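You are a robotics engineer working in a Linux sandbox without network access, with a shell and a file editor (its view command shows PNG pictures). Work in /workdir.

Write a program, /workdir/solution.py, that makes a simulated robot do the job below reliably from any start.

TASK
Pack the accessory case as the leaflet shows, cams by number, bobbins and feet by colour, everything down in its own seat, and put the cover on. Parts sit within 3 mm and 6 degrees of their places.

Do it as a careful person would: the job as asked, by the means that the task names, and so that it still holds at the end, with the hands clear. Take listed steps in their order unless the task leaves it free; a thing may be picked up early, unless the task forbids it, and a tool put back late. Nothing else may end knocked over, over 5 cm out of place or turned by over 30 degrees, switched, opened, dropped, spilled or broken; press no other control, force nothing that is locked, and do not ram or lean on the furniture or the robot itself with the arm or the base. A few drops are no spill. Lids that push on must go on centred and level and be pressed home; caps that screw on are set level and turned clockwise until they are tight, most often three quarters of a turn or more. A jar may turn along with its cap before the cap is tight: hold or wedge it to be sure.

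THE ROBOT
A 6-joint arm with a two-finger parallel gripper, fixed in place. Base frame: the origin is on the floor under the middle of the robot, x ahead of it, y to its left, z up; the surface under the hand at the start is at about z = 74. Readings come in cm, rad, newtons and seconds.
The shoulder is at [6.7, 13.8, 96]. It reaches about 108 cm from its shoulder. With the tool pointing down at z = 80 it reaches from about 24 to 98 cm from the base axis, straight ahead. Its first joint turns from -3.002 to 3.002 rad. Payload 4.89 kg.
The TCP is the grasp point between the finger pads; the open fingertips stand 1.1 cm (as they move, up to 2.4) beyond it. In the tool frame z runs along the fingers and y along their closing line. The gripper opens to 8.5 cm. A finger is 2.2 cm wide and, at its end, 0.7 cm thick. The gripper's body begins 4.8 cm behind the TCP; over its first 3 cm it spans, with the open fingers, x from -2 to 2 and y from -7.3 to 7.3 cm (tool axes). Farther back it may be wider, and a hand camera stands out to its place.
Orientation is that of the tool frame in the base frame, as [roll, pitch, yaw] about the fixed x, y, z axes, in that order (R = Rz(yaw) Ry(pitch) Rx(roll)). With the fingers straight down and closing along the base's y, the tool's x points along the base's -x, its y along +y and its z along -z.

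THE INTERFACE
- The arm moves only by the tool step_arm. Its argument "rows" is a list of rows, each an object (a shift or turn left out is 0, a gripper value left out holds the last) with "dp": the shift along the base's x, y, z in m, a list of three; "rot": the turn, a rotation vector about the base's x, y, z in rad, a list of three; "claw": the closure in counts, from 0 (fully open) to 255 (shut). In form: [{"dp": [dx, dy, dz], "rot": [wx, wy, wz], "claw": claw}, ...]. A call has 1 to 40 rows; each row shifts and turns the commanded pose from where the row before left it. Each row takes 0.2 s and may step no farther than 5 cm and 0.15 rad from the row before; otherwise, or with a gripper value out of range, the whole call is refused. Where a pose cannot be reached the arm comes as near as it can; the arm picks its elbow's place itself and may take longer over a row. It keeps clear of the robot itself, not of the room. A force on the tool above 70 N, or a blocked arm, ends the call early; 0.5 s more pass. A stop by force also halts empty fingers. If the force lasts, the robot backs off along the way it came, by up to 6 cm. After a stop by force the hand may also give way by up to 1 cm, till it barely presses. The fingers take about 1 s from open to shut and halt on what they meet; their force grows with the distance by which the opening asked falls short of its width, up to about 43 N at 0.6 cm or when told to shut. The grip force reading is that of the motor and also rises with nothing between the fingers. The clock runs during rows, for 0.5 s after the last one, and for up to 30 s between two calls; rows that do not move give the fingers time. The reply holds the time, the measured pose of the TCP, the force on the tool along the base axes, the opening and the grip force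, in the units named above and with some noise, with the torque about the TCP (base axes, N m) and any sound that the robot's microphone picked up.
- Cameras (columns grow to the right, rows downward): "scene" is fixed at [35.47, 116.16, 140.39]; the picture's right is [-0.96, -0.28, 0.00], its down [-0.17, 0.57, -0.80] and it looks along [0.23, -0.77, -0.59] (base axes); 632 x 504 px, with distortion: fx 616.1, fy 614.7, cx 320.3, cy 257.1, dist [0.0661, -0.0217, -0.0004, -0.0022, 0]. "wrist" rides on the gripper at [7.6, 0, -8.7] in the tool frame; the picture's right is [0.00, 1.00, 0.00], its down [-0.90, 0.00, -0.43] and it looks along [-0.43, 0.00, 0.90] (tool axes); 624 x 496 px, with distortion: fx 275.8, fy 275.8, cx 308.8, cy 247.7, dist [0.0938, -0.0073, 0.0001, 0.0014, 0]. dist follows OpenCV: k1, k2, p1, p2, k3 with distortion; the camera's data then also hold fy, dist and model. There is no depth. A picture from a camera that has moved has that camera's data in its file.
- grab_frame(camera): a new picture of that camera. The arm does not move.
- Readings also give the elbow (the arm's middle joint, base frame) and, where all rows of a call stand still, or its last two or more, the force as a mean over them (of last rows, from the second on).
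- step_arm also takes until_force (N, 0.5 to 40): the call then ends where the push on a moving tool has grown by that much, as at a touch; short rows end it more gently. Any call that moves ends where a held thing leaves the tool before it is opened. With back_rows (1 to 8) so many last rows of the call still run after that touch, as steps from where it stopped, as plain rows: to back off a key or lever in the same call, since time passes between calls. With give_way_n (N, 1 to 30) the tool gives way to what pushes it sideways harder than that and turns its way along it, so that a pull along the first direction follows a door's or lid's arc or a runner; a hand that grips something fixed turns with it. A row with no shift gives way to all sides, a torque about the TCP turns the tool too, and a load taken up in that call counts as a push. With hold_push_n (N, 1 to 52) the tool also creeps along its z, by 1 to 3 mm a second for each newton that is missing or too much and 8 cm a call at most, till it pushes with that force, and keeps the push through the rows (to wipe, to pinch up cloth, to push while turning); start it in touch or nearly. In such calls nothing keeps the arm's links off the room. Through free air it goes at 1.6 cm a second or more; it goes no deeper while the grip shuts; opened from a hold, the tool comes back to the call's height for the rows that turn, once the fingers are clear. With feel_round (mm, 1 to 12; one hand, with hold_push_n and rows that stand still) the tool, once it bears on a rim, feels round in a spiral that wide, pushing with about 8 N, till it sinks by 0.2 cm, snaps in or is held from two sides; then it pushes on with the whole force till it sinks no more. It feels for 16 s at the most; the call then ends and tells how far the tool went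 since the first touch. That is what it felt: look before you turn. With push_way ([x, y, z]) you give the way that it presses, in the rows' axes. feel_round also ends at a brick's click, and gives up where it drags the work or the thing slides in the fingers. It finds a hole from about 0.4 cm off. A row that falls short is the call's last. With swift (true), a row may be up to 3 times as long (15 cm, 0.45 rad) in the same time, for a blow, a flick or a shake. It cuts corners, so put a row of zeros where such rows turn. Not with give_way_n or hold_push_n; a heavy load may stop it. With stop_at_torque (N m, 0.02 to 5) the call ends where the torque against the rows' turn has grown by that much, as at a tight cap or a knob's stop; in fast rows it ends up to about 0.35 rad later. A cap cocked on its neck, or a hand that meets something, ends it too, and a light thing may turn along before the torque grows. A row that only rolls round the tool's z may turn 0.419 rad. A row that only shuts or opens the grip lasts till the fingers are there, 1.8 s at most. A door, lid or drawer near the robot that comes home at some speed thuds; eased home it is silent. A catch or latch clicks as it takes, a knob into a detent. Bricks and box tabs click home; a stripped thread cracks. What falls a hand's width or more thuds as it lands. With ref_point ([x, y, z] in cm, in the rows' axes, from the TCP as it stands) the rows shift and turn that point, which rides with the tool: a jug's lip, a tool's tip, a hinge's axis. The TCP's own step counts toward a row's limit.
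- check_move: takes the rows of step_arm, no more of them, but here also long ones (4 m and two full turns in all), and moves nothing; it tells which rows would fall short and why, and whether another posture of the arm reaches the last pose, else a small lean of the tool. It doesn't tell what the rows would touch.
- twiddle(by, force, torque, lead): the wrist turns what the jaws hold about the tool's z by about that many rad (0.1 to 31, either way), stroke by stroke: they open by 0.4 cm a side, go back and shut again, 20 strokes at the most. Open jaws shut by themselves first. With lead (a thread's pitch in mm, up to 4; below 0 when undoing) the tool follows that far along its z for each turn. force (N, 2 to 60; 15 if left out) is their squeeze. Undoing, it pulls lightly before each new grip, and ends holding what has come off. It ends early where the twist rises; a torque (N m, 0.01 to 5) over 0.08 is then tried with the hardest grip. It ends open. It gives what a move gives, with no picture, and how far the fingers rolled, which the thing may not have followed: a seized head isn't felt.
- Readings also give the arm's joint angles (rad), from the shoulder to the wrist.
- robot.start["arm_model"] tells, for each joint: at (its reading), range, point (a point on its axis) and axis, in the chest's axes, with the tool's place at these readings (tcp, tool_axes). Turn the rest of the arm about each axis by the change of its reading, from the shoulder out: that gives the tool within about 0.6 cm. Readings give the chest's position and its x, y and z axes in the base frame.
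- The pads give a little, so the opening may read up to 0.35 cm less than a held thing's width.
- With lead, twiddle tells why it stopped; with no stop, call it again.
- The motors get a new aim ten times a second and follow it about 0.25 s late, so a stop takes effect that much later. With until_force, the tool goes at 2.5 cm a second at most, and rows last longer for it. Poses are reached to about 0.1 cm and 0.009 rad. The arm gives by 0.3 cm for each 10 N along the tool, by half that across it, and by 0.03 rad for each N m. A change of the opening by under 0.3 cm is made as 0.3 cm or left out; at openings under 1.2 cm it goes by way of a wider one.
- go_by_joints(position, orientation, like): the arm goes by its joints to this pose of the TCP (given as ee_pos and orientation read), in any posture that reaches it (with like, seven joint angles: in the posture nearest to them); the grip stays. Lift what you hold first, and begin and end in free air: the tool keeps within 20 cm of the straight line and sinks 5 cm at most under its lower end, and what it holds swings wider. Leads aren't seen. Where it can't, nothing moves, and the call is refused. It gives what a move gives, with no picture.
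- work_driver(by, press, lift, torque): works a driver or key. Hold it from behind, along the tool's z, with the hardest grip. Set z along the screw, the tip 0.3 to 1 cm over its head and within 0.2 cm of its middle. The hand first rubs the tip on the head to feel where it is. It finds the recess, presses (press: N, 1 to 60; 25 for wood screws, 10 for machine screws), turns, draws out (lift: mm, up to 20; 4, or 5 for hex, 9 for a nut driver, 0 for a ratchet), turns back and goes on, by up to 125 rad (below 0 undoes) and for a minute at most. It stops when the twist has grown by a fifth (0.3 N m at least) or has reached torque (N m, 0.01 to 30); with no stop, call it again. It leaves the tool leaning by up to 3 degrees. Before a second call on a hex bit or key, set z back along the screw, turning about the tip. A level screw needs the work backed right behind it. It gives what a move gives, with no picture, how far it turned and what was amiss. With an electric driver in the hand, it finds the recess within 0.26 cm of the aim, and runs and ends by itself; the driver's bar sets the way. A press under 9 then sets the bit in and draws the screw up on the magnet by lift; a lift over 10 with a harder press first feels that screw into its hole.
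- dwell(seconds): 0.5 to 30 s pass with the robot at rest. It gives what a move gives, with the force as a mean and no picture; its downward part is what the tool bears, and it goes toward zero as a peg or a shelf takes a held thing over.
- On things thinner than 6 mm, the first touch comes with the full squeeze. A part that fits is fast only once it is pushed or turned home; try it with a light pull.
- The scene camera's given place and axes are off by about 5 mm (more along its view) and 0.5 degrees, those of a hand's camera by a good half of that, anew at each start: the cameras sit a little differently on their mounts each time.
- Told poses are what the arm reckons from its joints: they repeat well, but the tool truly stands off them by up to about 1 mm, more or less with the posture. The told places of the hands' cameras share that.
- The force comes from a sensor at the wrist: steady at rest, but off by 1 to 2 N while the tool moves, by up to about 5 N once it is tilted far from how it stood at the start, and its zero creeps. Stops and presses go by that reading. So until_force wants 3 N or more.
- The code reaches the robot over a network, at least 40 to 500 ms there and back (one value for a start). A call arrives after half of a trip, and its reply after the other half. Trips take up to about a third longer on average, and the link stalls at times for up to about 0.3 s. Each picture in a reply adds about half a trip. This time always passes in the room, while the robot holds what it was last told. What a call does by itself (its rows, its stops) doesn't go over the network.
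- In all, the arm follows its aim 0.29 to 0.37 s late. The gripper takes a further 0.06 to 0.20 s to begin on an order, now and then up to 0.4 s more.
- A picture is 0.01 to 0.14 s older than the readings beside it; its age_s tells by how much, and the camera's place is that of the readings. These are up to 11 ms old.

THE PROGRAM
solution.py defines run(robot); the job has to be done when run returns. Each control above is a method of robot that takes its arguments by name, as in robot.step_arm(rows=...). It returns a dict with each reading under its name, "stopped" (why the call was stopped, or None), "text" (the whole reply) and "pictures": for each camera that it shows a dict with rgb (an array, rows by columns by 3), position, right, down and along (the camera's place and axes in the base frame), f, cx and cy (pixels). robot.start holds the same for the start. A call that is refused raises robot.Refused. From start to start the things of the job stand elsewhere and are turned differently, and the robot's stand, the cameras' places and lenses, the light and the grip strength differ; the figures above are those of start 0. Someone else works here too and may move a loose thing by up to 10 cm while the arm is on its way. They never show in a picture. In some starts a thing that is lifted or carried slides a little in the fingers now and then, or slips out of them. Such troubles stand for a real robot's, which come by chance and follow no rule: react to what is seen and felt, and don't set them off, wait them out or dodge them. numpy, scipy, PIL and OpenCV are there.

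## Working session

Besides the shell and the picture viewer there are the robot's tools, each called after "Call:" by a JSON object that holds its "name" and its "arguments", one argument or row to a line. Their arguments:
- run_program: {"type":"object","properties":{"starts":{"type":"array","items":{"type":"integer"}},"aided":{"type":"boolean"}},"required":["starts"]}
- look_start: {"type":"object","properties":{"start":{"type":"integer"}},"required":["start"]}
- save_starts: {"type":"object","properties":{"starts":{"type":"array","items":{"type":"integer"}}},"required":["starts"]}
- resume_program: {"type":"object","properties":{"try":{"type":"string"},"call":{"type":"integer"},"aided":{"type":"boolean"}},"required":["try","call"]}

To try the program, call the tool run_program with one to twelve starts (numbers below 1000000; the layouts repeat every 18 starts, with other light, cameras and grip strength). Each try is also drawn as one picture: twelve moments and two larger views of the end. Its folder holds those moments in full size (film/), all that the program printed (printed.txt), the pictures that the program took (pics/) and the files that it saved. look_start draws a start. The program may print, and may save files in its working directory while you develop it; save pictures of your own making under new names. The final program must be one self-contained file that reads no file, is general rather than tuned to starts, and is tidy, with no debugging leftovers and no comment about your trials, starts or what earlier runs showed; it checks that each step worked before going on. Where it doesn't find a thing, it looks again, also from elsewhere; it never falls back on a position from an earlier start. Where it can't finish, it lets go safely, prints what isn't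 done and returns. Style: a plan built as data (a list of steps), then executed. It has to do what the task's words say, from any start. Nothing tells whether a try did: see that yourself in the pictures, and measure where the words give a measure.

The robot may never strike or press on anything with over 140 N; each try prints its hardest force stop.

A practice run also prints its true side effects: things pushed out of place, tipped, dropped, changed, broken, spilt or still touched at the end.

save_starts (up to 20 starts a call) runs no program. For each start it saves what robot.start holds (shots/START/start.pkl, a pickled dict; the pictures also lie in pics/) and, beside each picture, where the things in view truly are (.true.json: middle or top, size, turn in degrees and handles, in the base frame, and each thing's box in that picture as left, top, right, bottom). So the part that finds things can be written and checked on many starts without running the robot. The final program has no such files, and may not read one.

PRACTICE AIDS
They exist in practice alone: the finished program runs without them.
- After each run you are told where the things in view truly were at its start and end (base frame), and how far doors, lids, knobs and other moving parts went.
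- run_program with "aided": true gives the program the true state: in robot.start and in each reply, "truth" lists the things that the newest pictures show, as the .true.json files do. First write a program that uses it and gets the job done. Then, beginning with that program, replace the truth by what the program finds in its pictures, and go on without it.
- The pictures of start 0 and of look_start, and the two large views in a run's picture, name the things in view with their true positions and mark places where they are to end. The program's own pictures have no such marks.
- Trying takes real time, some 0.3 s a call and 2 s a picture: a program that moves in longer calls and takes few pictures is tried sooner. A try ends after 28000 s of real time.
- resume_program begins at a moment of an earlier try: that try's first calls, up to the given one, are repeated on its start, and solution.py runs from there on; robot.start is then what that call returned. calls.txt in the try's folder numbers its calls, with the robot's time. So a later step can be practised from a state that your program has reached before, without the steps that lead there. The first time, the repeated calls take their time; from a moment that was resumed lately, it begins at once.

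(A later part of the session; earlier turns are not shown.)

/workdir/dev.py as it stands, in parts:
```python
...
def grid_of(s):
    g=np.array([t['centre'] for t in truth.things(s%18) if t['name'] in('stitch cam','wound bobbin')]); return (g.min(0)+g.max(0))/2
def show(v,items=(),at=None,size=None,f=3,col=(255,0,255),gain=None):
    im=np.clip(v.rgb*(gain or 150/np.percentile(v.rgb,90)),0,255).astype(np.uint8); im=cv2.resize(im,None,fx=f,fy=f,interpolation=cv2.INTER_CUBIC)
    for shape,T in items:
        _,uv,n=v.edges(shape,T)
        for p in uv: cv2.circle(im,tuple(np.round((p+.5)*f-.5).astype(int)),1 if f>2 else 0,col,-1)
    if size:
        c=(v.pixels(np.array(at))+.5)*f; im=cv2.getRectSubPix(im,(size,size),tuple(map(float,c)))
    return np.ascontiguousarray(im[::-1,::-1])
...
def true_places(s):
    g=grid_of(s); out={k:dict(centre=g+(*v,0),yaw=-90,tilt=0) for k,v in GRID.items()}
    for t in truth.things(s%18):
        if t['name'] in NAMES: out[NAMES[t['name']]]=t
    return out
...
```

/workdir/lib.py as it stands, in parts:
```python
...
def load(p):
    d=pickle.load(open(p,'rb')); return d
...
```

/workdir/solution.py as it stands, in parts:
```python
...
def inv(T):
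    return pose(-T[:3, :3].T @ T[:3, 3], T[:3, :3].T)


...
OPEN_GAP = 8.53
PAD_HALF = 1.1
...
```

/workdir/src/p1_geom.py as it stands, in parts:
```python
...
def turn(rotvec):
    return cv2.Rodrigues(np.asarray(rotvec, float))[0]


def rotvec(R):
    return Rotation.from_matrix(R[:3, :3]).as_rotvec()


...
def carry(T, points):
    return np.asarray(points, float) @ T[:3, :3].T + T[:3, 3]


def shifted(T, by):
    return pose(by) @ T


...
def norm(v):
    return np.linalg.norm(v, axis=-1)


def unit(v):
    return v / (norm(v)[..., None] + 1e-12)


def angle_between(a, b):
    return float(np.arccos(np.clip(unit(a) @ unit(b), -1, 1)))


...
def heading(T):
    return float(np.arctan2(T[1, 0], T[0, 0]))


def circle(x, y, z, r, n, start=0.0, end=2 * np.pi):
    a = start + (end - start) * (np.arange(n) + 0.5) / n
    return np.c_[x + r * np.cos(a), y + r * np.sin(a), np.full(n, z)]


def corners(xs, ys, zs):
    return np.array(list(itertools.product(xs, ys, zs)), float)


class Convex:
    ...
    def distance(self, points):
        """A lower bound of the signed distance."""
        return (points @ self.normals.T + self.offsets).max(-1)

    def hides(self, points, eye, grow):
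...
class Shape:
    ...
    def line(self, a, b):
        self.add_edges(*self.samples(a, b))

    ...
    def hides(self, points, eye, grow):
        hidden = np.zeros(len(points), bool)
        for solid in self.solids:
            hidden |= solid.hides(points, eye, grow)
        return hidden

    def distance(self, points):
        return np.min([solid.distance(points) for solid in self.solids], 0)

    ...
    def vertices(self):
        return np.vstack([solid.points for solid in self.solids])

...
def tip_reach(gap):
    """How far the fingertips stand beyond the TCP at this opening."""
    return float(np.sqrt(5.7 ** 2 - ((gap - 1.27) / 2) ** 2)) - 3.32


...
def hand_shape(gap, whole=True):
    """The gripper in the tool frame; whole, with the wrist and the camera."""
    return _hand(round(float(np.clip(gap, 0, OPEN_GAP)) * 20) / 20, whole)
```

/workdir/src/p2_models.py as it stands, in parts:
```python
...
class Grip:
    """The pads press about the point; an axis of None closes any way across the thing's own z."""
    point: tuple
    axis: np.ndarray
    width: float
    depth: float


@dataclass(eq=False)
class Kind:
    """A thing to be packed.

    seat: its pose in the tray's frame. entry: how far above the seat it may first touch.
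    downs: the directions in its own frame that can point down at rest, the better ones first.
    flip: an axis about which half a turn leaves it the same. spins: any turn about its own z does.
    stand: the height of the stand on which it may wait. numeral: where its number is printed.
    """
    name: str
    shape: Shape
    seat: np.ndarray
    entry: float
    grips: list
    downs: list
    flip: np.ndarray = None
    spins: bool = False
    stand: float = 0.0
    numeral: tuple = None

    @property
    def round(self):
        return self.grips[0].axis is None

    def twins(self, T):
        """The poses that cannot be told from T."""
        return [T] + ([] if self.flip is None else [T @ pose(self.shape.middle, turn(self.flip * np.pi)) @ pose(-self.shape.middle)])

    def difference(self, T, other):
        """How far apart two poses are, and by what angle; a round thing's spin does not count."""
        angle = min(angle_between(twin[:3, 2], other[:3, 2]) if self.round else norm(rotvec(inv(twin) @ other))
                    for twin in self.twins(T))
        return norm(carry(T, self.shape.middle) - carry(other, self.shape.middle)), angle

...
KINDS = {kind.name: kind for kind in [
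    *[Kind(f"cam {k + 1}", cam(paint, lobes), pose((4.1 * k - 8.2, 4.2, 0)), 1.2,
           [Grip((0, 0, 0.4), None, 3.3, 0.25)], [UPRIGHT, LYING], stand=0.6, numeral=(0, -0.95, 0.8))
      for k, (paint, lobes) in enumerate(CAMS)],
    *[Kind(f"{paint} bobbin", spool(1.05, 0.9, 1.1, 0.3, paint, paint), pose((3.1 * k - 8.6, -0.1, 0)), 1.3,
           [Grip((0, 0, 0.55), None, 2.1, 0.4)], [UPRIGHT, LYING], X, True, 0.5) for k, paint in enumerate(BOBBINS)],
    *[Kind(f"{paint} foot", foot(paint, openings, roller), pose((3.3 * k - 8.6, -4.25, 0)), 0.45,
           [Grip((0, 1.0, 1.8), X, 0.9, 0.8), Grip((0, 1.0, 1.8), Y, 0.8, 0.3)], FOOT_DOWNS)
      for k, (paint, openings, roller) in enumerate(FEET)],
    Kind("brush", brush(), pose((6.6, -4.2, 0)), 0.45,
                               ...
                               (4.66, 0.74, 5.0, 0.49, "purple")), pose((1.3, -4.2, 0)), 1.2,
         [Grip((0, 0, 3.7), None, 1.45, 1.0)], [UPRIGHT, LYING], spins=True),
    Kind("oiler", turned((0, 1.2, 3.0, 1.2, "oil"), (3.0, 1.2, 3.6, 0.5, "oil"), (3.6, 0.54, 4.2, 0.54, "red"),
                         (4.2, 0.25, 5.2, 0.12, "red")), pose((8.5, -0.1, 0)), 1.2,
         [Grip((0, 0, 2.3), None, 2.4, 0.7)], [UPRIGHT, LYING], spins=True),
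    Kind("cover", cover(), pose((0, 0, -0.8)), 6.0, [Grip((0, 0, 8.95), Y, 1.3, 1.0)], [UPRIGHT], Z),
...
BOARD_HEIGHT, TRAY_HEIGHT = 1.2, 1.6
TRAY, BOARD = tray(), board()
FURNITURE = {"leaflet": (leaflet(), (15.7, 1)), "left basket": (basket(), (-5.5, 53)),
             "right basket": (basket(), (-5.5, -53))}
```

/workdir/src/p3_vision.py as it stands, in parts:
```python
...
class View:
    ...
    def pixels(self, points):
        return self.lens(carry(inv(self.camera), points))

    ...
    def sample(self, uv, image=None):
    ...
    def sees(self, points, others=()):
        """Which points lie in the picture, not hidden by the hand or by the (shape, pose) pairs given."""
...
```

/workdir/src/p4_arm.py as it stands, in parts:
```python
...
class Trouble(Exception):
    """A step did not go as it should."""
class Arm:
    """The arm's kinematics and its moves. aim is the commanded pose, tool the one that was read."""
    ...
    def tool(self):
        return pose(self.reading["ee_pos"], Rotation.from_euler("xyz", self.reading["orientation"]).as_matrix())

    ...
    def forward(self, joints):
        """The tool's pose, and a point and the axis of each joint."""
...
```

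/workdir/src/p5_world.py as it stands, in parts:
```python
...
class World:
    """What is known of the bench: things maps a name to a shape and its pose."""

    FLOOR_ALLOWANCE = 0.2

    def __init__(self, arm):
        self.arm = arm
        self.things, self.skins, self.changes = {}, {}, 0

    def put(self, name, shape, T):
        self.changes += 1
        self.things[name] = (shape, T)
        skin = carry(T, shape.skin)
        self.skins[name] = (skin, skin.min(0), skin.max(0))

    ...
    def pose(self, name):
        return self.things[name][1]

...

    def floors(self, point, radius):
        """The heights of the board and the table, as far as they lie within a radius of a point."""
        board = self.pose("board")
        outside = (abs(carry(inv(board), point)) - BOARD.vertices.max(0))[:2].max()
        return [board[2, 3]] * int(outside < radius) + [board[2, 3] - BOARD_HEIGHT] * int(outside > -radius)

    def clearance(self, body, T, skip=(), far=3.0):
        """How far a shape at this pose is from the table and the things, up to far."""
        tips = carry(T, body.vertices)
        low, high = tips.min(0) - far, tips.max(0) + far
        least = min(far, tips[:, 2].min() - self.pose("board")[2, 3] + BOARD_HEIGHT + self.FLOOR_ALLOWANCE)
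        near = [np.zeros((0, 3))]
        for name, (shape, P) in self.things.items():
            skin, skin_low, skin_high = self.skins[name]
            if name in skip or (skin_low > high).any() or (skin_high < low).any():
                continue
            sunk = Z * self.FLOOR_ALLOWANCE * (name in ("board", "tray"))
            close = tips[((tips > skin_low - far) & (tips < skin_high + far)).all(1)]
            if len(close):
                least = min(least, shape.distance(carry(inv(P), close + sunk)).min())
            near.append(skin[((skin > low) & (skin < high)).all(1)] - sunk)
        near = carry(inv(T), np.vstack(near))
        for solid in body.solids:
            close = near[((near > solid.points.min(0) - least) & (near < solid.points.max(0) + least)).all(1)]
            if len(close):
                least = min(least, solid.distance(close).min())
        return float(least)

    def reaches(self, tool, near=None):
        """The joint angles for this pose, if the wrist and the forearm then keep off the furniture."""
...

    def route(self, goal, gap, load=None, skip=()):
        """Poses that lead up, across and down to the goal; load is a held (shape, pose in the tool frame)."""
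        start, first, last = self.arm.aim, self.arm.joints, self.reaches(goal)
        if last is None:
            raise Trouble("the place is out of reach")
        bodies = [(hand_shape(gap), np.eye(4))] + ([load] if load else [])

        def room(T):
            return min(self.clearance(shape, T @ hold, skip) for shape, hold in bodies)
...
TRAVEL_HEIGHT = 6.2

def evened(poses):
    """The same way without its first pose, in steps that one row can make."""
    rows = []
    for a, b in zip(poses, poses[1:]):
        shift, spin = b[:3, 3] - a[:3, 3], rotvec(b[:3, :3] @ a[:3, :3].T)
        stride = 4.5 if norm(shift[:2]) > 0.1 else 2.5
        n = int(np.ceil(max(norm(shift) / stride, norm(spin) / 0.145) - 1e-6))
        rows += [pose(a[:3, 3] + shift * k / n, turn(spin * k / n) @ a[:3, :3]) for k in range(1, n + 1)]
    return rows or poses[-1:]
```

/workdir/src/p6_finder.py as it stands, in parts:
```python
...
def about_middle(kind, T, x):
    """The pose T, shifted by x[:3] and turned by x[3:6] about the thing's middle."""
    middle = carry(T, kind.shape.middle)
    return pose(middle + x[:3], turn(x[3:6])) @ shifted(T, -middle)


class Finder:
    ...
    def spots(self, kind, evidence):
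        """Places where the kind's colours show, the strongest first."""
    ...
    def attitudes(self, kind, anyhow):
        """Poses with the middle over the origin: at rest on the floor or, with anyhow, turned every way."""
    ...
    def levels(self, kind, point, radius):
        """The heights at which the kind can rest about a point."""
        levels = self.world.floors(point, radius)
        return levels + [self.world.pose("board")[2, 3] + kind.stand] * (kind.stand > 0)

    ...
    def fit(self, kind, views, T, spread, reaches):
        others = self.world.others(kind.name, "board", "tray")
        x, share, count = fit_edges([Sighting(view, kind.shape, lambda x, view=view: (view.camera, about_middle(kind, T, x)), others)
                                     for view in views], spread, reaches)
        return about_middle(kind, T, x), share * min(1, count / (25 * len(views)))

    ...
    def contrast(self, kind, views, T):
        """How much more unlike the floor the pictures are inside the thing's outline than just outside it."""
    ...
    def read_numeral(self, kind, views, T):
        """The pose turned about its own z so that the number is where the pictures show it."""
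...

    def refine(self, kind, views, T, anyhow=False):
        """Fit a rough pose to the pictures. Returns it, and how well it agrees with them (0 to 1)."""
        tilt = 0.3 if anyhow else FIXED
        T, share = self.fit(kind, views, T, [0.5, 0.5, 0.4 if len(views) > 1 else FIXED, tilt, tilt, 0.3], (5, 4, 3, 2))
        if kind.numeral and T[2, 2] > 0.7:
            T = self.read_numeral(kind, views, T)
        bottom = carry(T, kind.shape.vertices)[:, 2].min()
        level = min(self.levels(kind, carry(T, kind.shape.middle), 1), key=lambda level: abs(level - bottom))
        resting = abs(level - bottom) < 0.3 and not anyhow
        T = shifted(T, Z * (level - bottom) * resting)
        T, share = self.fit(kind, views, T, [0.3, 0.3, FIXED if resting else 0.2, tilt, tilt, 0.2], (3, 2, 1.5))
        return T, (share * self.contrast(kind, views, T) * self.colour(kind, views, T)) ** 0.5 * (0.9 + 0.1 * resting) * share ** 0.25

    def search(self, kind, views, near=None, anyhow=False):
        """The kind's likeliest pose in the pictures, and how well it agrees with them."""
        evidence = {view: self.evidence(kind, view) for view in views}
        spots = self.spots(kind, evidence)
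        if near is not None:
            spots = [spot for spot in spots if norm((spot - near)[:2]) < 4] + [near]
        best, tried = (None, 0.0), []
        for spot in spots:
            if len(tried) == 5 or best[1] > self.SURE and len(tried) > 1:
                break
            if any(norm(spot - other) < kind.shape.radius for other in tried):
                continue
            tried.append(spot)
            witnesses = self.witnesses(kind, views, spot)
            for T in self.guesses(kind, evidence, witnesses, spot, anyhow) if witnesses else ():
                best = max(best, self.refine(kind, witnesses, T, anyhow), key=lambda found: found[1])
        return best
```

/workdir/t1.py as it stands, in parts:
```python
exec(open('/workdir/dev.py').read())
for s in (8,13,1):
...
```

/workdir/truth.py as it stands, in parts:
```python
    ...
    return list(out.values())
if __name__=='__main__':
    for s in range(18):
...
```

```bash
cd /workdir && python - <<'EOF'
p='src/p2_models.py'; s=open(p).read()
s=s.replace('''    stand: the height of the stand on which it may wait. numeral: where its number is printed.
''','''    stand: the height of the stand on which it may wait. numeral: where its number is printed.
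    window: whether a foot's sole has a window.
''')
s=s.replace('''    numeral: tuple = None
''','''    numeral: tuple = None
    window: bool = None
''')
s=s.replace('''FOOT_DOWNS)
      for k''','''FOOT_DOWNS, window=paint != "white")
      for k''')
s=s.replace('''    depth: float


@dataclass(eq''','''    depth: float
    squeeze: float = 0.6


@dataclass(eq''')
s=s.replace("Grip((0, 0, 0.4), None, 3.3, 0.25)","Grip((0, 0, 0.45), None, 3.3, 0.25, 0.7)").replace("Grip((0, 0, 0.55), None, 2.1, 0.4)","Grip((0, 0, 0.55), None, 2.1, 0.35)")
s=s.replace("None, 1.45, 1.0)","None, 1.48, 1.0, 0.5)").replace("None, 2.4, 0.7)","None, 2.4, 0.7, 0.45)")
open(p,'w').write(s)

p='src/p6_finder.py'; s=open(p).read()
old=s[s.index("    def refine(self"):s.index("    def search(self")]
new='''    def window_suits(self, kind, views, T):
        """False where the pictures show a foot's sole with a window that it should not have, or without its own."""
        marks = []
        for view in views:
            eye = carry(inv(T), view.camera[:3, 3])
            points = corners((-0.33, 0.33), (-1.28, -0.78, -0.25), (0.26 if eye[2] > 0 else -0.01,))
            if abs(unit(eye)[2]) > 0.35 and (view.sees(carry(T, points)) & ~kind.shape.hides(points, eye, -0.01)).all():
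                seen = view.sample(view.pixels(carry(T, points)), view.tones).reshape(2, 3, 3)
                marks.append(norm(seen[:, 1] - (seen[:, 0] + seen[:, 2]) / 2).mean())
        return not marks or (np.mean(marks) > 0.07) == kind.window

    def agreement(self, kind, views, T, share):
        """How well a pose agrees with the pictures (0 to 1), given the share of its edges that they show."""
        on_tray = self.world.over_tray(carry(T, kind.shape.middle), 0.5)
        colour = self.colour(kind, views, T)
        score = (share * colour * (share if on_tray else self.contrast(kind, views, T))) ** 0.5 * share ** 0.25
        return score * (1 if kind.window is None or self.window_suits(kind, views, T) else 0.5)

    def track(self, kind, views, T, reaches=(6, 4, 3, 2, 1.5), yaw=0.15):
        """Fit a pose that is nearly right, at the same height. Returns it and its agreement."""
        T, share = self.fit(kind, views, T, [0.3, 0.3, FIXED, FIXED, FIXED, yaw], reaches)
        return T, self.agreement(kind, views, T, share)

    def refine(self, kind, views, T, anyhow=False):
        """Fit a rough pose to the pictures. Returns it and its agreement."""
        tilt = 0.3 if anyhow else FIXED
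        T, share = self.fit(kind, views, T, [0.5, 0.5, 0.4 if len(views) > 1 else FIXED, tilt, tilt, 0.3], (5, 4, 3, 2))
        if kind.numeral and T[2, 2] > 0.7:
            T = self.read_numeral(kind, views, T)
        bottom = carry(T, kind.shape.vertices)[:, 2].min()
        level = min(self.levels(kind, carry(T, kind.shape.middle), 1), key=lambda level: abs(level - bottom))
        resting = abs(level - bottom) < 0.3 and not anyhow
        T = shifted(T, Z * (level - bottom) * resting)
        T, share = self.fit(kind, views, T, [0.3, 0.3, FIXED if resting else 0.2, tilt, tilt, 0.2], (3, 2, 1.5))
        return T, self.agreement(kind, views, T, share) * (1 if resting else 0.9)

'''
s=s.replace(old,new)
open(p,'w').write(s)

p='src/p5_world.py'; s=open(p).read()
old=s[s.index("    def floors(self"):s.index("    def clearance(self")]
new='''    def over_tray(self, point, radius):
        return (abs(carry(inv(self.pose("tray")), point)) - TRAY.vertices.max(0))[:2].max() < radius

    def floors(self, point, radius):
        """The heights of the tray, the board and the table, as far as they lie within a radius of a point."""
        board = self.pose("board")
        outside = (abs(carry(inv(board), point)) - BOARD.vertices.max(0))[:2].max()
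        shown = [(self.pose("tray")[2, 3], self.over_tray(point, radius)),
                 (board[2, 3], outside < radius and not self.over_tray(point, -radius)),
                 (board[2, 3] - BOARD_HEIGHT, outside > -radius)]
        return [height for height, near in shown if near]

'''
s=s.replace(old,new)
old=s[s.index("    def route(self"):s.index("def evened")]
new='''    def raised(self, tool, gap, load=None, extra=0.0):
        """The pose lifted till the hand and its load, a (shape, pose in the tool frame), pass over all parts."""
        bodies = [(hand_shape(gap), np.eye(4))] + ([load] if load else [])
        lowest = min(carry(tool @ hold, shape.vertices)[:, 2].min() for shape, hold in bodies)
        return shifted(tool, Z * max(0, self.pose("board")[2, 3] + self.TRAVEL_HEIGHT + extra - lowest))

    def route(self, goal, gap, load=None):
        """Poses that lead up, across and down to the goal."""
        start, first, last = self.arm.aim, self.arm.joints, self.reaches(goal)
        if last is None:
            raise Trouble("the place is out of reach")
        bodies = [(hand_shape(gap), np.eye(4))] + ([load] if load else [])

        def room(T):
            return min(self.clearance(shape, T @ hold) for shape, hold in bodies)

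        shift = goal[:3, 3] - start[:3, 3]
        n = int(max(norm(shift) / 3.5, abs(last - first)[3:].sum() / 0.13,
                    norm(rotvec(goal[:3, :3] @ start[:3, :3].T)) / 0.1)) + 1
        shares = np.cumsum(np.minimum(1, 0.5 * np.minimum(np.arange(1, n + 3), np.arange(n + 2, 0, -1))))
        across = [pose(start[:3, 3] + s * shift, self.arm.forward(first + s * (last - first))[0][:3, :3])
                  for s in shares[:-1] / shares[-1]]
        for extra in [5] * (load is None and norm(shift) > 12) + [0, 1.5, 3, 5, 7, 10, 14, 19]:
            way = [self.raised(T, gap, load, extra) for T in [start] + across + [goal]]
            wanted = min(1.5, 0.8 * room(way[0]), 0.8 * room(way[-1]))
            if all(room(T) >= wanted for T in way):
                poses, joints = evened([start] + way + [goal]), first
                for T in poses:
                    joints = None if joints is None else self.reaches(T, joints)
                if joints is not None:
                    return poses
        raise Trouble("there is no free way")


'''
s=s.replace(old,new)
s=s.replace("    FLOOR_ALLOWANCE = 0.2\n","    FLOOR_ALLOWANCE = 0.25\n    TRAVEL_HEIGHT = 6.4\n")
open(p,'w').write(s)
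EOF
cat > src/p7_planner.py <<'EOF'


# ------------------------------------------------------------------------------- choosing a grip

@dataclass
class Transfer:
    """One grip that takes a thing to a goal.

    hold: the thing's pose in the tool frame. opening: the fingers' gap on the way down to it.
    goal: its pose at the end, in the frame of the thing named by onto.
    """
    grip: Grip
    hold: np.ndarray
    opening: float
    goal: np.ndarray
    onto: str


def grasps(grip):
    """Tool poses in the thing's frame, in all directions about the closing line."""
    for y in circle(0, 0, 0, 1, 24, -np.pi / 24, 47 * np.pi / 24) if grip.axis is None else (grip.axis, -grip.axis):
        for k in range(24):
            z = turn(y * k * np.pi / 12) @ -Z
            yield pose(grip.point + z * (grip.depth - tip_reach(grip.width)), np.c_[np.cross(y, z), y, z])


class Planner:
    RELEASE = 0.55
    LEAST_ROOM, GOOD_ROOM = 0.2, 0.45
    SHIFTS = sorted(itertools.product((0, -0.3, 0.3, -0.6, 0.6, -0.9, 0.9), (0, 0.15, 0.3, 0.5, 0.7, 0.9)),
                    key=lambda shift: norm(np.array(shift)))

    def __init__(self, world):
        self.world = world

    def options(self, kind, T, goal, most_lean):
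        """(cost, grip, tool pose in the thing's frame, goal) for the grips that suit both attitudes."""
        for end, (number, grip) in itertools.product(kind.twins(goal), enumerate(kind.grips)):
            ups = np.array([T[2, :3], end[2, :3]])
            bottoms = (kind.shape.vertices @ ups.T).min(0)
            tips = corners((-PAD_HALF, PAD_HALF), (-grip.width / 2 - 0.8, grip.width / 2 + 0.8), (tip_reach(grip.width),))
            for G in grasps(grip):
                leans, slants = np.arccos(np.clip(-ups @ G[:3, 2], -1, 1)), abs(ups @ G[:3, 1])
                if leans.max() > most_lean or slants.max() > 0.6:
                    continue
                cost = leans ** 2 @ (1, 1.5) + 3 * slants @ slants + 0.3 * number
                cost += 0.02 * norm(rotvec(inv(self.world.arm.aim) @ T @ G))
                placed = ((dx * dx + dz * dz, G @ pose((dx, 0, -dz))) for dx, dz in self.SHIFTS if dz < grip.depth)
                placed = (item for item in placed if ((carry(item[1], tips) @ ups.T).min(0) > bottoms + 0.12).all())
                for extra, H in itertools.islice(placed, 5):
                    yield cost + 0.4 * extra, grip, H, end

    def room(self, tool, gap, load=None, skip=()):
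        """The hand's clearance at this pose and on the way down to it; below zero where the arm cannot get there."""
        above = self.world.raised(tool, gap, load)
        if self.world.reaches(above) is None or self.world.reaches(tool) is None:
            return -1.0
        return min(self.world.clearance(hand_shape(gap), shifted(tool, Z * up), skip, 1.0) for up in (0, 1.2, 3))

    def transfer(self, kind, goal, onto, most_lean, spins):
        """The best transfer to a goal, which with spins may be turned any way about the vertical; or None."""
        T, base = self.world.pose(kind.name), self.world.pose(onto)
        best, least = None, np.inf
        for cost, grip, G, end in sorted(self.options(kind, T, base @ goal, most_lean), key=lambda item: item[0]):
            if cost >= least:
                break
            hold = inv(G)
            if hand_shape(grip.width + 0.3).distance(carry(hold, kind.shape.skin)).min() < 0.08:
                continue
            room, opening = -1.0, None
            for gap in np.minimum(OPEN_GAP, grip.width + np.array([1.4, 1.0, 0.65])):
                room, opening = max((room, opening), (self.room(T @ G, gap), gap), key=lambda item: item[0])
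                if room > self.GOOD_ROOM - 0.05 or room == -1:
                    break
            if room < self.LEAST_ROOM:
                continue
            cost += 2 * max(0, self.GOOD_ROOM - room)
            ends = [about_middle(kind, end, np.r_[0, 0, 0, Z * k * np.pi / 12]) for k in range(24 if spins else 1)]
            for spin, end in sorted(((0.02 * norm(rotvec(inv(T) @ end)), end) for end in ends), key=lambda item: item[0]):
                if cost + spin >= least:
                    break
                room = self.room(end @ G, grip.width + self.RELEASE, (kind.shape, hold), (kind.name,))
                total = cost + spin + 2 * max(0, self.GOOD_ROOM - room)
                if room >= self.LEAST_ROOM and total < least:
                    best, least = Transfer(grip, hold, opening, inv(base) @ end, onto), total - 0.02
        return best

    def plan(self, kind, spots):
        """The transfer to the kind's seat or else, to take it anew, to a better rest at one of the free spots."""
        T = self.world.pose(kind.name)
        direct = self.transfer(kind, kind.seat, "tray", 0.6, kind.spins)
        if direct:
            return direct
        rests = list(kind.rests(kind.downs))
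        for rest, spot in itertools.product(rests, itertools.islice(spots, 3)):
            goal = shifted(rest, spot)
            if kind.difference(T, self.world.pose("board") @ goal)[0] > 4 or angle_between(T[2, :3], rest[2, :3]) > 0.4:
                staged = self.transfer(kind, goal, "board", 1.15, True)
                if staged:
                    return staged
        raise Trouble("no grip fits")
EOF
cat > t_plan.py <<'EOF'
exec(open('/workdir/dev.py').read())
import sys,types
def world_of(s):
    st=pickle.load(open(f'shots/{s}/start.pkl','rb')); arm=Arm(types.SimpleNamespace(start=st)); w=World(arm)
    g=grid_of(s); T=pose(g+(0,23.5,.6),turn(-Z*np.pi/2)); w.put('tray',TRAY,T)
    B=T@pose((0,5.5,-1.6),turn(Z*np.pi/2)); w.put('board',BOARD,B)
    for name,(shape,at) in FURNITURE.items(): w.put(name,shape,B@pose((*at,-1.2)))
    tp=true_places(s)
    C=T@pose((-26.5,7,-1.6))
    if s==2: C=pose((65.5,59,75.2))
    w.put('cover',KINDS['cover'].shape,C)
    for n,t in tp.items():
        if n=='cover': print('cover truth',t); continue
        k=KINDS[n]; down=k.downs[0]
        if t['tilt']>45:
            down=k.downs[1] if 'foot' not in n or t['tilt']<95 else k.downs[2]
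        P=pose(R=turn(Z*np.radians(t['yaw'])))@next(k.rests([down])); c=np.array(t['centre'])
        w.put(n,k.shape,shifted(P,c-carry(P,k.shape.middle)))
    return w
if __name__=='__main__':
  for s in map(int,sys.argv[1:]):
    w=world_of(s); p=Planner(w); print('layout',s)
    for n,k in KINDS.items():
        for stage in range(4):
            t=time.time()
            try: tr=p.plan(k,iter([np.array([-10.,-13,0]),np.array([-10.,19,0])]))
            except Trouble as e: print('   ',n,'FAIL',e,'%.1fs'%(time.time()-t)); break
            a=w.pose(n)@inv(tr.hold); goal=w.pose(tr.onto)@tr.goal; b=goal@inv(tr.hold)
            la,lb=[np.degrees(angle_between(x[:3,2],-Z)) for x in (a,b)]
            ra=p.room(a,tr.opening); rb=p.room(b,tr.grip.width+.55,None,(n,)); t=time.time()-t
            if la>1 or lb>1 or ra<.35 or rb<.35 or tr.onto!='tray' or t>1.5 or s==0:
                print('    %-13s %-5s lean %2.0f/%2.0f room %.2f/%.2f open +%.2f yaw %4.0f/%4.0f'%(n,tr.onto,la,lb,ra,rb,tr.opening-tr.grip.width,np.degrees(heading(a)),np.degrees(heading(b))),carry(tr.hold,tr.grip.point),'%.1fs'%t)
            w.put(n,k.shape,goal)
            if tr.onto=='tray': break
EOF
python t_plan.py 0 1 2; python - <<'EOF'
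import json
for s in (0,2):
  for cam in ('scene','wrist'):
    j=json.load(open(f'/workdir/shots/{s}/pics/000_{cam}.true.json')); print(s,cam,str(j)[:700])
EOF
```

```text
layout 0
    cam 1         tray  lean  0/ 0 room 0.71/0.51 open +1.40 yaw -180/-180 [0.   0.   2.04] 0.1s
    cam 2         tray  lean  0/ 0 room 0.71/0.51 open +1.40 yaw  120/ 120 [0.   0.   2.04] 0.2s
    cam 3         tray  lean  0/ 0 room 0.70/0.50 open +1.40 yaw  120/ 120 [0.   0.   2.04] 0.2s
    cam 4         tray  lean  0/ 0 room 0.72/0.51 open +1.40 yaw  120/ 120 [0.   0.   2.04] 0.2s
    cam 5         tray  lean  0/ 0 room 0.70/0.46 open +1.40 yaw  135/ 135 [0.3  0.   2.04] 0.6s
    black bobbin  tray  lean  0/ 0 room 0.72/0.47 open +1.40 yaw -180/-180 [0.   0.   2.01] 0.1s
    pink bobbin   tray  lean  0/ 0 room 0.72/0.33 open +1.40 yaw -180/-120 [0.   0.   2.31] 31.1s
    teal bobbin   tray  lean 15/15 room 0.72/0.43 open +1.40 yaw -180/ 120 [-0.   -0.    2.31] 22.0s
    orange bobbin tray  lean  0/ 0 room 0.72/0.47 open +1.40 yaw -180/ 105 [0.   0.   2.01] 0.2s
    grey foot     tray  lean  0/ 0 room 0.37/1.00 open +1.40 yaw   93/   0 [0.   0.   1.88] 0.3s
    brass foot    tray  lean  0/ 0 room 0.65/0.80 open +1.40 yaw  180/   0 [0.   0.   1.58] 0.0s
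    white foot    tray  lean  0/ 0 room 0.70/0.77 open +1.40 yaw -150/   0 [0.   0.   1.58] 0.0s
    brush         board lean 60/60 room 0.44/0.53 open +1.40 yaw    0/  90 [-0.3   0.    2.33] 1.4s
    brush         tray  lean  0/ 0 room 0.60/0.45 open +1.40 yaw   90/ -90 [0.3  0.   2.03] 0.1s
    reel          tray  lean  0/ 0 room 0.70/1.00 open +1.40 yaw  179/ 180 [0.   0.   1.51] 0.1s
    needle tube   tray  lean  0/ 0 room 0.70/1.00 open +1.40 yaw  177/ 180 [0.   0.   1.38] 0.1s
    oiler         tray  lean  0/ 0 room 0.59/0.65 open +1.40 yaw  175/ 120 [0.   0.   1.65] 0.1s
    cover         tray  lean 15/15 room 0.70/1.00 open +1.40 yaw   90/  90 [0.   0.   1.38] 0.1s
layout 1
    pink bobbin   tray  lean  0/ 0 room 0.72/0.33 open +1.40 yaw -180/-120 [0.   0.   2.31] 29.3s
    teal bobbin   tray  lean 15/15 room 0.72/0.43 open +1.40 yaw -180/ 120 [-0.   -0.    2.31] 20.7s
    grey foot     board lean 54/45 room 0.36/0.44 open +1.00 yaw  -58/ -60 [-0.9   0.    2.23] 0.2s
    brush         board lean  0/ 0 room 0.70/0.55 open +1.40 yaw  177/-105 [0.   0.   1.42] 1.0s
    brush         tray  lean  0/ 0 room 0.30/0.75 open +0.65 yaw  165/  90 [0.   0.   2.33] 0.4s
layout 2
    pink bobbin   tray  lean  0/ 0 room 0.72/0.33 open +1.40 yaw -180/-120 [0.   0.   2.31] 28.2s
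    teal bobbin   tray  lean 15/15 room 0.72/0.43 open +1.40 yaw -180/ 120 [-0.   -0.    2.31] 19.9s
    white foot    tray  lean 30/30 room 0.41/0.66 open +1.00 yaw   37/  90 [0.3  0.   2.23] 0.6s
0 scene {'time_s': 0.0, 'things': [{'name': 'stitch cam', 'centre': [71.0, 15.5, 76.2], 'size': [3.3, 3.3, 0.8], 'yaw': -90.0, 'tilt': 0, 'foot_top_z': [75.8, 76.6], 'box': [285, 195, 302, 206]}, {'name': 'stitch cam', 'centre': [64.5, 22.5, 76.2], 'size': [3.3, 3.3, 0.8], 'yaw': -90.0, 'tilt': 0, 'foot_top_z': [75.8, 76.6], 'box': [305, 218, 323, 230]}, {'name': 'stitch cam', 'centre': [64.5, 8.5, 76.2], 'size': [3.3, 3.3, 0.8], 'yaw': -90.0, 'tilt': 0, 'foot_top_z': [75.8, 76.6], 'box': [325, 184, 341, 194]}, {'name': 'stitch cam', 'centre': [58.0, 15.5, 76.2], 'size': [3.3, 3.3, 0.8], 'yaw': -90.0, 'tilt': 0, 'foot_top_z': [75.8, 76.6], 'box': [347, 205, 364, 216]}, {'name': 'stitch cam', 'centre
0 wrist {'time_s': 0.0, 'things': [{'name': 'stitch cam', 'centre': [71.0, 15.5, 76.2], 'size': [3.3, 3.3, 0.8], 'yaw': -90.0, 'tilt': 0, 'foot_top_z': [75.8, 76.6], 'box': [327, 259, 348, 279]}, {'name': 'stitch cam', 'centre': [64.5, 22.5, 76.2], 'size': [3.3, 3.3, 0.8], 'yaw': -90.0, 'tilt': 0, 'foot_top_z': [75.8, 76.6], 'box': [375, 221, 398, 242]}, {'name': 'stitch cam', 'centre': [64.5, 8.5, 76.2], 'size': [3.3, 3.3, 0.8], 'yaw': -90.0, 'tilt': 0, 'foot_top_z': [75.8, 76.6], 'box': [282, 221, 304, 243]}, {'name': 'stitch cam', 'centre': [58.0, 15.5, 76.2], 'size': [3.3, 3.3, 0.8], 'yaw': -90.0, 'tilt': 0, 'foot_top_z': [75.8, 76.6], 'box': [329, 176, 354, 201]}, {'name': 'stitch cam', 'centre
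2 scene {'time_s': 0.0, 'things': [{'name': 'stitch cam', 'centre': [66.0, 5.5, 76.2], 'size': [3.3, 3.3, 0.8], 'yaw': -90.0, 'tilt': 0, 'foot_top_z': [75.8, 76.6], 'box': [438, 327, 458, 343]}, {'name': 'stitch cam', 'centre': [59.5, 12.5, 76.2], 'size': [3.3, 3.3, 0.8], 'yaw': -90.0, 'tilt': 0, 'foot_top_z': [75.8, 76.6], 'box': [382, 322, 402, 337]}, {'name': 'stitch cam', 'centre': [59.5, -1.5, 76.2], 'size': [3.3, 3.3, 0.8], 'yaw': -90.0, 'tilt': 0, 'foot_top_z': [75.8, 76.6], 'box': [445, 368, 467, 387]}, {'name': 'stitch cam', 'centre': [53.0, 5.5, 76.2], 'size': [3.3, 3.3, 0.8], 'yaw': -90.0, 'tilt': 0, 'foot_top_z': [75.8, 76.6], 'box': [385, 362, 406, 381]}, {'name': 'stitch cam', 'centre'
2 wrist {'time_s': 0.0, 'things': [{'name': 'stitch cam', 'centre': [66.0, 5.5, 76.2], 'size': [3.3, 3.3, 0.8], 'yaw': -90.0, 'tilt': 0, 'foot_top_z': [75.8, 76.6], 'box': [74, 303, 98, 321]}, {'name': 'stitch cam', 'centre': [59.5, 12.5, 76.2], 'size': [3.3, 3.3, 0.8], 'yaw': -90.0, 'tilt': 0, 'foot_top_z': [75.8, 76.6], 'box': [105, 271, 129, 289]}, {'name': 'stitch cam', 'centre': [59.5, -1.5, 76.2], 'size': [3.3, 3.3, 0.8], 'yaw': -90.0, 'tilt': 0, 'foot_top_z': [75.8, 76.6], 'box': [12, 271, 41, 291]}, {'name': 'stitch cam', 'centre': [53.0, 5.5, 76.2], 'size': [3.3, 3.3, 0.8], 'yaw': -90.0, 'tilt': 0, 'foot_top_z': [75.8, 76.6], 'box': [43, 235, 71, 257]}, {'name': 'stitch cam', 'centre': [66.
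```

```bash
cd /workdir && python - <<'EOF'
p='src/p5_world.py'; s=open(p).read()
s=s.replace("    FLOOR_ALLOWANCE = 0.25\n","").replace(" + BOARD_HEIGHT + self.FLOOR_ALLOWANCE)"," + BOARD_HEIGHT)")
s=s.replace('''            sunk = Z * self.FLOOR_ALLOWANCE * (name in ("board", "tray"))\n''','').replace("close + sunk","close").replace(".all(1)] - sunk)",".all(1)])")
open(p,'w').write(s)
p='src/p2_models.py'; s=open(p).read()
s=s.replace("Grip((0, 0, 0.45), None, 3.3, 0.25, 0.7)","Grip((0, 0, 0.5), None, 3.3, 0.25, 0.7)").replace("Grip((0, 0, 0.55), None, 2.1, 0.35)","Grip((0, 0, 0.7), None, 2.1, 0.45)")
open(p,'w').write(s)
p='src/p7_planner.py'; s=open(p).read()
old=s[s.index("    def room(self"):s.index("    def plan(self")]
new='''    def risk(self, tool, gap, load=None, skip=()):
        """A cost for how near the hand comes to things, here and on its way down; infinite where it cannot come."""
        key = (tuple(tool.round(2).ravel()), gap, skip)
        if key not in self.risks:
            risk = np.inf
            if all(self.world.reaches(T) is not None for T in (self.world.raised(tool, gap, load), tool)):
                risk = 0
                for up, wanted in ((0, 0.25), (1.0, 0.65), (3.0, 0.65)):
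                    room = self.world.clearance(hand_shape(gap), shifted(tool, Z * up), skip, wanted)
                    risk += 0.4 * (1 - room / wanted) ** 2 if room > 0.12 else np.inf
                    if risk == np.inf:
                        break
            self.risks[key] = risk
        return self.risks[key]

    def transfer(self, kind, goal, onto, most_lean, spins):
        """The best transfer to a goal, which with spins may be turned any way about the vertical; or None."""
        T, base = self.world.pose(kind.name), self.world.pose(onto)
        best, least = None, np.inf
        for cost, grip, G, end in sorted(self.options(kind, T, base @ goal, most_lean), key=lambda item: item[0]):
            if cost >= least:
                break
            hold = inv(G)
            if hand_shape(grip.width + 0.3).distance(carry(hold, kind.shape.skin)).min() < 0.08:
                continue
            risk, opening = np.inf, None
            for gap in np.minimum(OPEN_GAP, grip.width + np.array([1.4, 1.0, 0.65])):
                if risk > 0.05 and self.risk(T @ G, gap) < risk:
                    risk, opening = self.risk(T @ G, gap), gap
            ends = [about_middle(kind, end, np.r_[0, 0, 0, Z * k * np.pi / 12]) for k in range(24 if spins else 1)]
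            for spin, end in sorted(((0.02 * norm(rotvec(inv(T) @ end)), end) for end in ends), key=lambda item: item[0]):
                if cost + risk + spin >= least:
                    break
                total = cost + risk + spin + self.risk(end @ G, grip.width + self.RELEASE, (kind.shape, hold), (kind.name,))
                if total < least:
                    best, least = Transfer(grip, hold, opening, inv(base) @ end, onto), total - 0.03
        return best

'''
s=s.replace(old,new)
s=s.replace("    LEAST_ROOM, GOOD_ROOM = 0.2, 0.45\n","")
s=s.replace("        self.world = world\n","        self.world, self.risks = world, {}\n")
s=s.replace('''        T = self.world.pose(kind.name)
        direct''','''        T, self.risks = self.world.pose(kind.name), {}
        direct''')
open(p,'w').write(s)
p='t_plan.py'; s=open(p).read()
s=s.replace("ra=p.room(a,tr.opening); rb=p.room(b,tr.grip.width+.55,None,(n,))","ra=w.clearance(hand_shape(tr.opening),a); rb=w.clearance(hand_shape(tr.grip.width+.55),b,(n,))").replace("ra<.35 or rb<.35","ra<.2 or rb<.2").replace("np.array([-10.,-13,0]),np.array([-10.,19,0])","np.array([8.,-5,0]),np.array([-10.,-15,0])").replace("if n=='cover': print('cover truth',t); continue","if n=='cover': continue")
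open(p,'w').write(s)
EOF
(python t_plan.py 0 1 2 3 4 5 6 7 8 > /tmp/a.txt &  python t_plan.py 9 10 11 12 13 14 15 16 17 > /tmp/b.txt; wait); cat /tmp/a.txt /tmp/b.txt
```

```text
layout 0
    cam 1         tray  lean  0/ 0 room 0.71/0.31 open +1.40 yaw -180/-180 [0.   0.   2.04] 0.1s
    cam 2         tray  lean  0/ 0 room 0.71/0.31 open +1.40 yaw  120/ 120 [0.   0.   2.04] 0.1s
    cam 3         tray  lean  0/ 0 room 0.73/0.27 open +1.40 yaw  135/ 135 [0.   0.   2.04] 0.1s
    cam 4         tray  lean  0/ 0 room 0.72/0.31 open +1.40 yaw  120/ 120 [0.   0.   2.04] 0.1s
    cam 5         tray  lean  0/ 0 room 0.70/0.16 open +1.40 yaw -135/-135 [0.   0.   2.04] 0.5s
    black bobbin  tray  lean  0/ 0 room 0.72/0.27 open +1.40 yaw -180/-180 [0.   0.   1.91] 0.1s
    pink bobbin   tray  lean  0/ 0 room 0.72/0.15 open +1.40 yaw -180/ -90 [0.   0.   1.91] 0.7s
    teal bobbin   tray  lean  0/ 0 room 0.72/0.15 open +1.40 yaw -180/ -90 [0.   0.   1.91] 0.7s
    orange bobbin tray  lean  0/ 0 room 0.72/0.27 open +1.40 yaw -180/-120 [0.   0.   1.91] 0.1s
    grey foot     tray  lean  0/ 0 room 0.12/0.85 open +1.40 yaw   93/   0 [0.   0.   1.88] 0.1s
    brass foot    tray  lean  0/ 0 room 0.65/0.55 open +1.40 yaw  180/   0 [0.   0.   1.58] 0.0s
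    white foot    tray  lean  0/ 0 room 0.70/0.55 open +1.40 yaw -150/   0 [0.   0.   1.58] 0.0s
    brush         board lean 60/60 room 0.22/0.21 open +1.40 yaw    0/ 105 [-0.3   0.    2.18] 1.4s
    brush         tray  lean  0/ 0 room 0.23/0.20 open +1.40 yaw  105/ -90 [0.3  0.   2.03] 0.1s
    reel          tray  lean  0/ 0 room 0.70/1.05 open +1.40 yaw  179/ 180 [0.   0.   1.51] 0.1s
    needle tube   tray  lean  0/ 0 room 0.72/1.07 open +1.40 yaw  177/ 180 [0.   0.   1.38] 0.1s
    oiler         tray  lean  0/ 0 room 0.70/0.43 open +1.40 yaw  145/ 120 [0.   0.   1.65] 0.1s
    cover         tray  lean 15/15 room 0.70/2.14 open +1.40 yaw   90/  90 [0.   0.   1.38] 0.1s
layout 1
    cam 5         tray  lean  0/ 0 room 0.70/0.16 open +1.40 yaw -135/-135 [0.   0.   2.04] 0.5s
    pink bobbin   tray  lean  0/ 0 room 0.72/0.15 open +1.40 yaw -180/ -90 [0.   0.   1.91] 0.7s
    teal bobbin   tray  lean  0/ 0 room 0.72/0.15 open +1.40 yaw -180/ -90 [0.   0.   1.91] 0.7s
    grey foot     board lean 54/45 room 0.25/0.26 open +1.40 yaw  -58/-105 [-0.9   0.    2.23] 0.1s
    brush         tray  lean  0/ 0 room 0.70/0.13 open +1.40 yaw  177/-180 [0.   0.   1.72] 0.2s
layout 2
    cam 5         tray  lean  0/ 0 room 0.70/0.16 open +1.40 yaw -135/-135 [0.   0.   2.04] 0.5s
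    pink bobbin   tray  lean  0/ 0 room 0.72/0.15 open +1.40 yaw -180/ -90 [0.   0.   1.91] 0.7s
    teal bobbin   tray  lean  0/ 0 room 0.72/0.15 open +1.40 yaw -180/ -90 [0.   0.   1.91] 0.7s
    brass foot    tray  lean  0/ 0 room 0.12/0.85 open +1.40 yaw  133/-180 [0.   0.   1.88] 0.1s
    white foot    tray  lean 30/30 room 0.32/0.29 open +0.65 yaw -143/ -90 [-0.3   0.    2.08] 0.7s
layout 3
    cam 5         tray  lean  0/ 0 room 0.70/0.16 open +1.40 yaw -135/-135 [0.   0.   2.04] 0.5s
    pink bobbin   tray  lean  0/ 0 room 0.72/0.15 open +1.40 yaw -180/ -90 [0.   0.   1.91] 0.7s
    teal bobbin   tray  lean  0/ 0 room 0.54/0.15 open +1.40 yaw -165/ -90 [0.   0.   1.91] 0.8s
    grey foot     tray  lean 15/15 room 0.22/0.69 open +1.40 yaw  144/  90 [-0.3   0.    2.08] 0.5s
    brush         tray  lean 15/15 room 0.40/0.20 open +1.40 yaw -124/  90 [-0.    0.    2.33] 0.2s
    cover         tray  lean 30/30 room 0.70/2.00 open +1.40 yaw   90/  90 [0.   0.   1.38] 0.3s
layout 4
    cam 5         tray  lean  0/ 0 room 0.70/0.16 open +1.40 yaw -135/-135 [0.   0.   2.04] 0.5s
    pink bobbin   tray  lean  0/ 0 room 0.72/0.15 open +1.40 yaw -180/ -90 [0.   0.   1.91] 0.7s
    teal bobbin   tray  lean  0/ 0 room 0.72/0.15 open +1.40 yaw -180/ -90 [0.   0.   1.91] 0.7s
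    grey foot     tray  lean 15/15 room 0.41/0.27 open +1.40 yaw -136/   0 [0.   0.   1.58] 0.1s
    brush         tray  lean  0/ 0 room 0.15/0.50 open +1.00 yaw  171/ -90 [0.   0.   2.33] 0.1s
    oiler         board lean 15/15 room 0.23/0.15 open +1.00 yaw -178/ 180 [-0.3   0.    1.65] 1.3s
    oiler         board lean  0/ 0 room 0.59/0.51 open +1.40 yaw  180/ 180 [ 0.   -0.    1.65] 2.2s
    oiler         board lean 45/45 room 0.30/0.71 open +1.40 yaw -180/-135 [-0.3 -0.   1.8] 0.1s
layout 5
    cam 5         tray  lean  0/ 0 room 0.70/0.16 open +1.40 yaw -135/-135 [0.   0.   2.04] 0.5s
    pink bobbin   tray  lean  0/ 0 room 0.72/0.15 open +1.40 yaw -180/ -90 [0.   0.   1.91] 0.7s
    teal bobbin   tray  lean  0/ 0 room 0.72/0.15 open +1.40 yaw -180/ -90 [0.   0.   1.91] 0.7s
    cover         tray  lean 15/15 room 0.70/2.13 open +1.40 yaw  -90/ -90 [0.   0.   1.38] 0.1s
layout 6
    cam 5         tray  lean  0/ 0 room 0.70/0.16 open +1.40 yaw -135/-135 [0.   0.   2.04] 0.5s
    pink bobbin   tray  lean  0/ 0 room 0.72/0.15 open +1.40 yaw -180/ -90 [0.   0.   1.91] 0.7s
    teal bobbin   tray  lean  0/ 0 room 0.72/0.15 open +1.40 yaw -180/ -90 [0.   0.   1.91] 0.7s
    brush         board lean 30/30 room 0.28/0.27 open +1.40 yaw -144/-150 [0.   0.   2.18] 0.9s
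    needle tube FAIL no grip fits 1.7s
    cover         tray  lean 30/30 room 0.70/2.55 open +1.40 yaw  -90/ -90 [0.   0.   1.38] 0.3s
layout 7
    cam 5         tray  lean  0/ 0 room 0.70/0.16 open +1.40 yaw -135/-135 [0.   0.   2.04] 0.5s
    pink bobbin   tray  lean  0/ 0 room 0.72/0.15 open +1.40 yaw -180/ -90 [0.   0.   1.91] 0.7s
    teal bobbin   tray  lean  0/ 0 room 0.54/0.15 open +1.40 yaw -180/ -90 [0.   0.   1.91] 0.9s
    grey foot     board lean  4/ 4 room 0.27/0.12 open +1.40 yaw -169/-150 [-0.6   0.    2.28] 0.4s
    grey foot     board lean  4/ 4 room 0.14/0.23 open +1.40 yaw -150/-150 [-0.3   0.    2.28] 0.2s
    grey foot     board lean 64/30 room 0.13/0.44 open +1.40 yaw   30/  30 [-0.9   0.    2.08] 0.2s
    cover         tray  lean 15/15 room 0.70/2.13 open +1.40 yaw  -90/ -90 [0.   0.   1.38] 0.1s
layout 8
    cam 5         tray  lean  0/ 0 room 0.70/0.16 open +1.40 yaw -135/-135 [0.   0.   2.04] 0.5s
    pink bobbin   tray  lean  0/ 0 room 0.72/0.15 open +1.40 yaw -180/ -90 [0.   0.   1.91] 0.7s
    teal bobbin   tray  lean  0/ 0 room 0.72/0.15 open +1.40 yaw -180/ -90 [0.   0.   1.91] 0.7s
    brush         board lean  4/ 4 room 0.47/0.26 open +1.40 yaw  168/-161 [0.   0.   1.57] 0.1s
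    brush         board lean  4/ 4 room 0.47/0.26 open +1.40 yaw -161/-131 [0.   0.   1.57] 0.1s
    brush         board lean  4/ 4 room 0.47/0.26 open +1.40 yaw -131/-131 [0.   0.   1.57] 0.1s
    brush         board lean  4/ 4 room 0.47/0.26 open +1.40 yaw -131/-131 [0.   0.   1.57] 0.1s
layout 9
    cam 5         tray  lean  0/ 0 room 0.70/0.16 open +1.40 yaw -135/-135 [0.   0.   2.04] 0.5s
    pink bobbin   tray  lean  0/ 0 room 0.72/0.15 open +1.40 yaw -180/ -90 [0.   0.   1.91] 0.7s
    teal bobbin   tray  lean  0/ 0 room 0.72/0.15 open +1.40 yaw -180/ -90 [0.   0.   1.91] 0.7s
    grey foot     tray  lean 30/30 room 0.32/0.20 open +0.65 yaw -144/-180 [0.   0.   1.73] 0.5s
    white foot    tray  lean  0/ 0 room 0.12/0.78 open +1.40 yaw  171/-180 [0.   0.   1.88] 0.1s
layout 10
    cam 5         tray  lean  0/ 0 room 0.70/0.16 open +1.40 yaw -135/-135 [0.   0.   2.04] 0.5s
    pink bobbin   tray  lean  0/ 0 room 0.72/0.15 open +1.40 yaw -180/ -90 [0.   0.   1.91] 0.7s
    teal bobbin   tray  lean  0/ 0 room 0.72/0.15 open +1.40 yaw -180/ -90 [0.   0.   1.91] 0.7s
    grey foot     board lean  6/ 6 room 0.29/0.31 open +1.40 yaw -163/-165 [-0.3   0.    2.23] 0.1s
    grey foot     board lean  6/ 6 room 0.33/0.31 open +1.40 yaw -165/-165 [-0.3   0.    2.23] 0.2s
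    grey foot     board lean 54/45 room 0.28/0.28 open +1.40 yaw -165/ -75 [0.9  0.   2.23] 0.1s
    reel          tray  lean 15/15 room 0.73/0.69 open +1.40 yaw  178/ 180 [-0.   -0.    1.51] 1.2s
    cover         tray  lean 15/15 room 0.70/2.14 open +1.40 yaw   90/  90 [0.   0.   1.38] 0.1s
layout 11
    cam 5         tray  lean  0/ 0 room 0.70/0.16 open +1.40 yaw -135/-135 [0.   0.   2.04] 0.5s
    pink bobbin   tray  lean  0/ 0 room 0.72/0.15 open +1.40 yaw -180/ -90 [0.   0.   1.91] 0.7s
    teal bobbin   tray  lean  0/ 0 room 0.72/0.15 open +1.40 yaw -180/ -90 [0.   0.   1.91] 0.7s
    white foot    tray  lean  0/ 0 room 0.12/0.78 open +1.40 yaw   97/-180 [0.   0.   1.88] 0.1s
layout 12
    cam 5         tray  lean  0/ 0 room 0.70/0.16 open +1.40 yaw -135/-135 [0.   0.   2.04] 0.5s
    pink bobbin   tray  lean  0/ 0 room 0.72/0.15 open +1.40 yaw -180/ -90 [0.   0.   1.91] 0.7s
    teal bobbin   tray  lean  0/ 0 room 0.72/0.15 open +1.40 yaw -180/ -90 [0.   0.   1.91] 0.7s
    brush         tray  lean 15/15 room 0.15/0.20 open +0.65 yaw -155/ -90 [0.   0.   2.33] 0.3s
    reel          tray  lean 15/15 room 0.73/0.69 open +1.40 yaw  179/ 180 [0.   0.   1.51] 0.8s
    oiler         tray  lean 15/15 room 0.70/0.29 open +1.40 yaw  137/ 120 [ 0.  -0.   1.8] 1.6s
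    cover         tray  lean 30/30 room 0.70/2.01 open +1.40 yaw  -90/ -90 [0.   0.   1.38] 0.3s
layout 13
    cam 5         tray  lean  0/ 0 room 0.70/0.16 open +1.40 yaw -135/-135 [0.   0.   2.04] 0.5s
    pink bobbin   tray  lean  0/ 0 room 0.72/0.15 open +1.40 yaw -180/ -90 [0.   0.   1.91] 0.7s
    teal bobbin   tray  lean  0/ 0 room 0.72/0.15 open +1.40 yaw -180/ -90 [0.   0.   1.91] 0.7s
    brush         board lean 45/45 room 0.19/0.17 open +0.65 yaw -167/-105 [0.   0.   2.33] 1.0s
    reel          tray  lean 15/15 room 0.19/0.69 open +0.65 yaw -174/-180 [-0.3   0.    1.51] 3.6s
    cover         tray  lean 30/30 room 0.70/2.01 open +1.40 yaw  -90/ -90 [0.   0.   1.38] 0.3s
layout 14
    cam 5         tray  lean  0/ 0 room 0.70/0.16 open +1.40 yaw -135/-135 [0.   0.   2.04] 0.5s
    pink bobbin   tray  lean  0/ 0 room 0.72/0.15 open +1.40 yaw -180/ -90 [0.   0.   1.91] 0.7s
    teal bobbin   tray  lean  0/ 0 room 0.72/0.15 open +1.40 yaw -180/ -90 [0.   0.   1.91] 0.7s
    brush         board lean 60/60 room 0.22/0.21 open +1.40 yaw    0/ -15 [-0.3   0.    2.18] 2.1s
layout 15
    cam 5         tray  lean  0/ 0 room 0.70/0.16 open +1.40 yaw -135/-135 [0.   0.   2.04] 0.5s
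    pink bobbin   tray  lean  0/ 0 room 0.72/0.15 open +1.40 yaw -180/ -90 [0.   0.   1.91] 0.7s
    teal bobbin   tray  lean  0/ 0 room 0.72/0.15 open +1.40 yaw -180/ -90 [0.   0.   1.91] 0.7s
    cover         tray  lean 15/15 room 0.70/2.13 open +1.40 yaw  -90/ -90 [0.   0.   1.38] 0.1s
layout 16
    cam 5         tray  lean  0/ 0 room 0.70/0.16 open +1.40 yaw -135/-135 [0.   0.   2.04] 0.5s
    pink bobbin   tray  lean  0/ 0 room 0.72/0.15 open +1.40 yaw -180/ -90 [0.   0.   1.91] 0.7s
    teal bobbin   tray  lean  0/ 0 room 0.23/0.15 open +1.40 yaw -165/ -90 [0.   0.   1.91] 0.8s
    brass foot FAIL no grip fits 2.1s
layout 17
    cam 5         tray  lean  0/ 0 room 0.70/0.16 open +1.40 yaw -135/-135 [0.   0.   2.04] 0.5s
    pink bobbin   tray  lean  0/ 0 room 0.72/0.15 open +1.40 yaw -180/ -90 [0.   0.   1.91] 0.7s
    teal bobbin   tray  lean  0/ 0 room 0.72/0.15 open +1.40 yaw -180/ -90 [0.   0.   1.91] 0.7s
    brass foot FAIL no grip fits 0.4s
    white foot    tray  lean  0/ 0 room 0.20/0.55 open +1.40 yaw  151/-180 [0.   0.   1.58] 0.0s
    brush         tray  lean  0/ 0 room 0.19/0.50 open +0.65 yaw  111/ -90 [0.   0.   2.33] 0.1s
```

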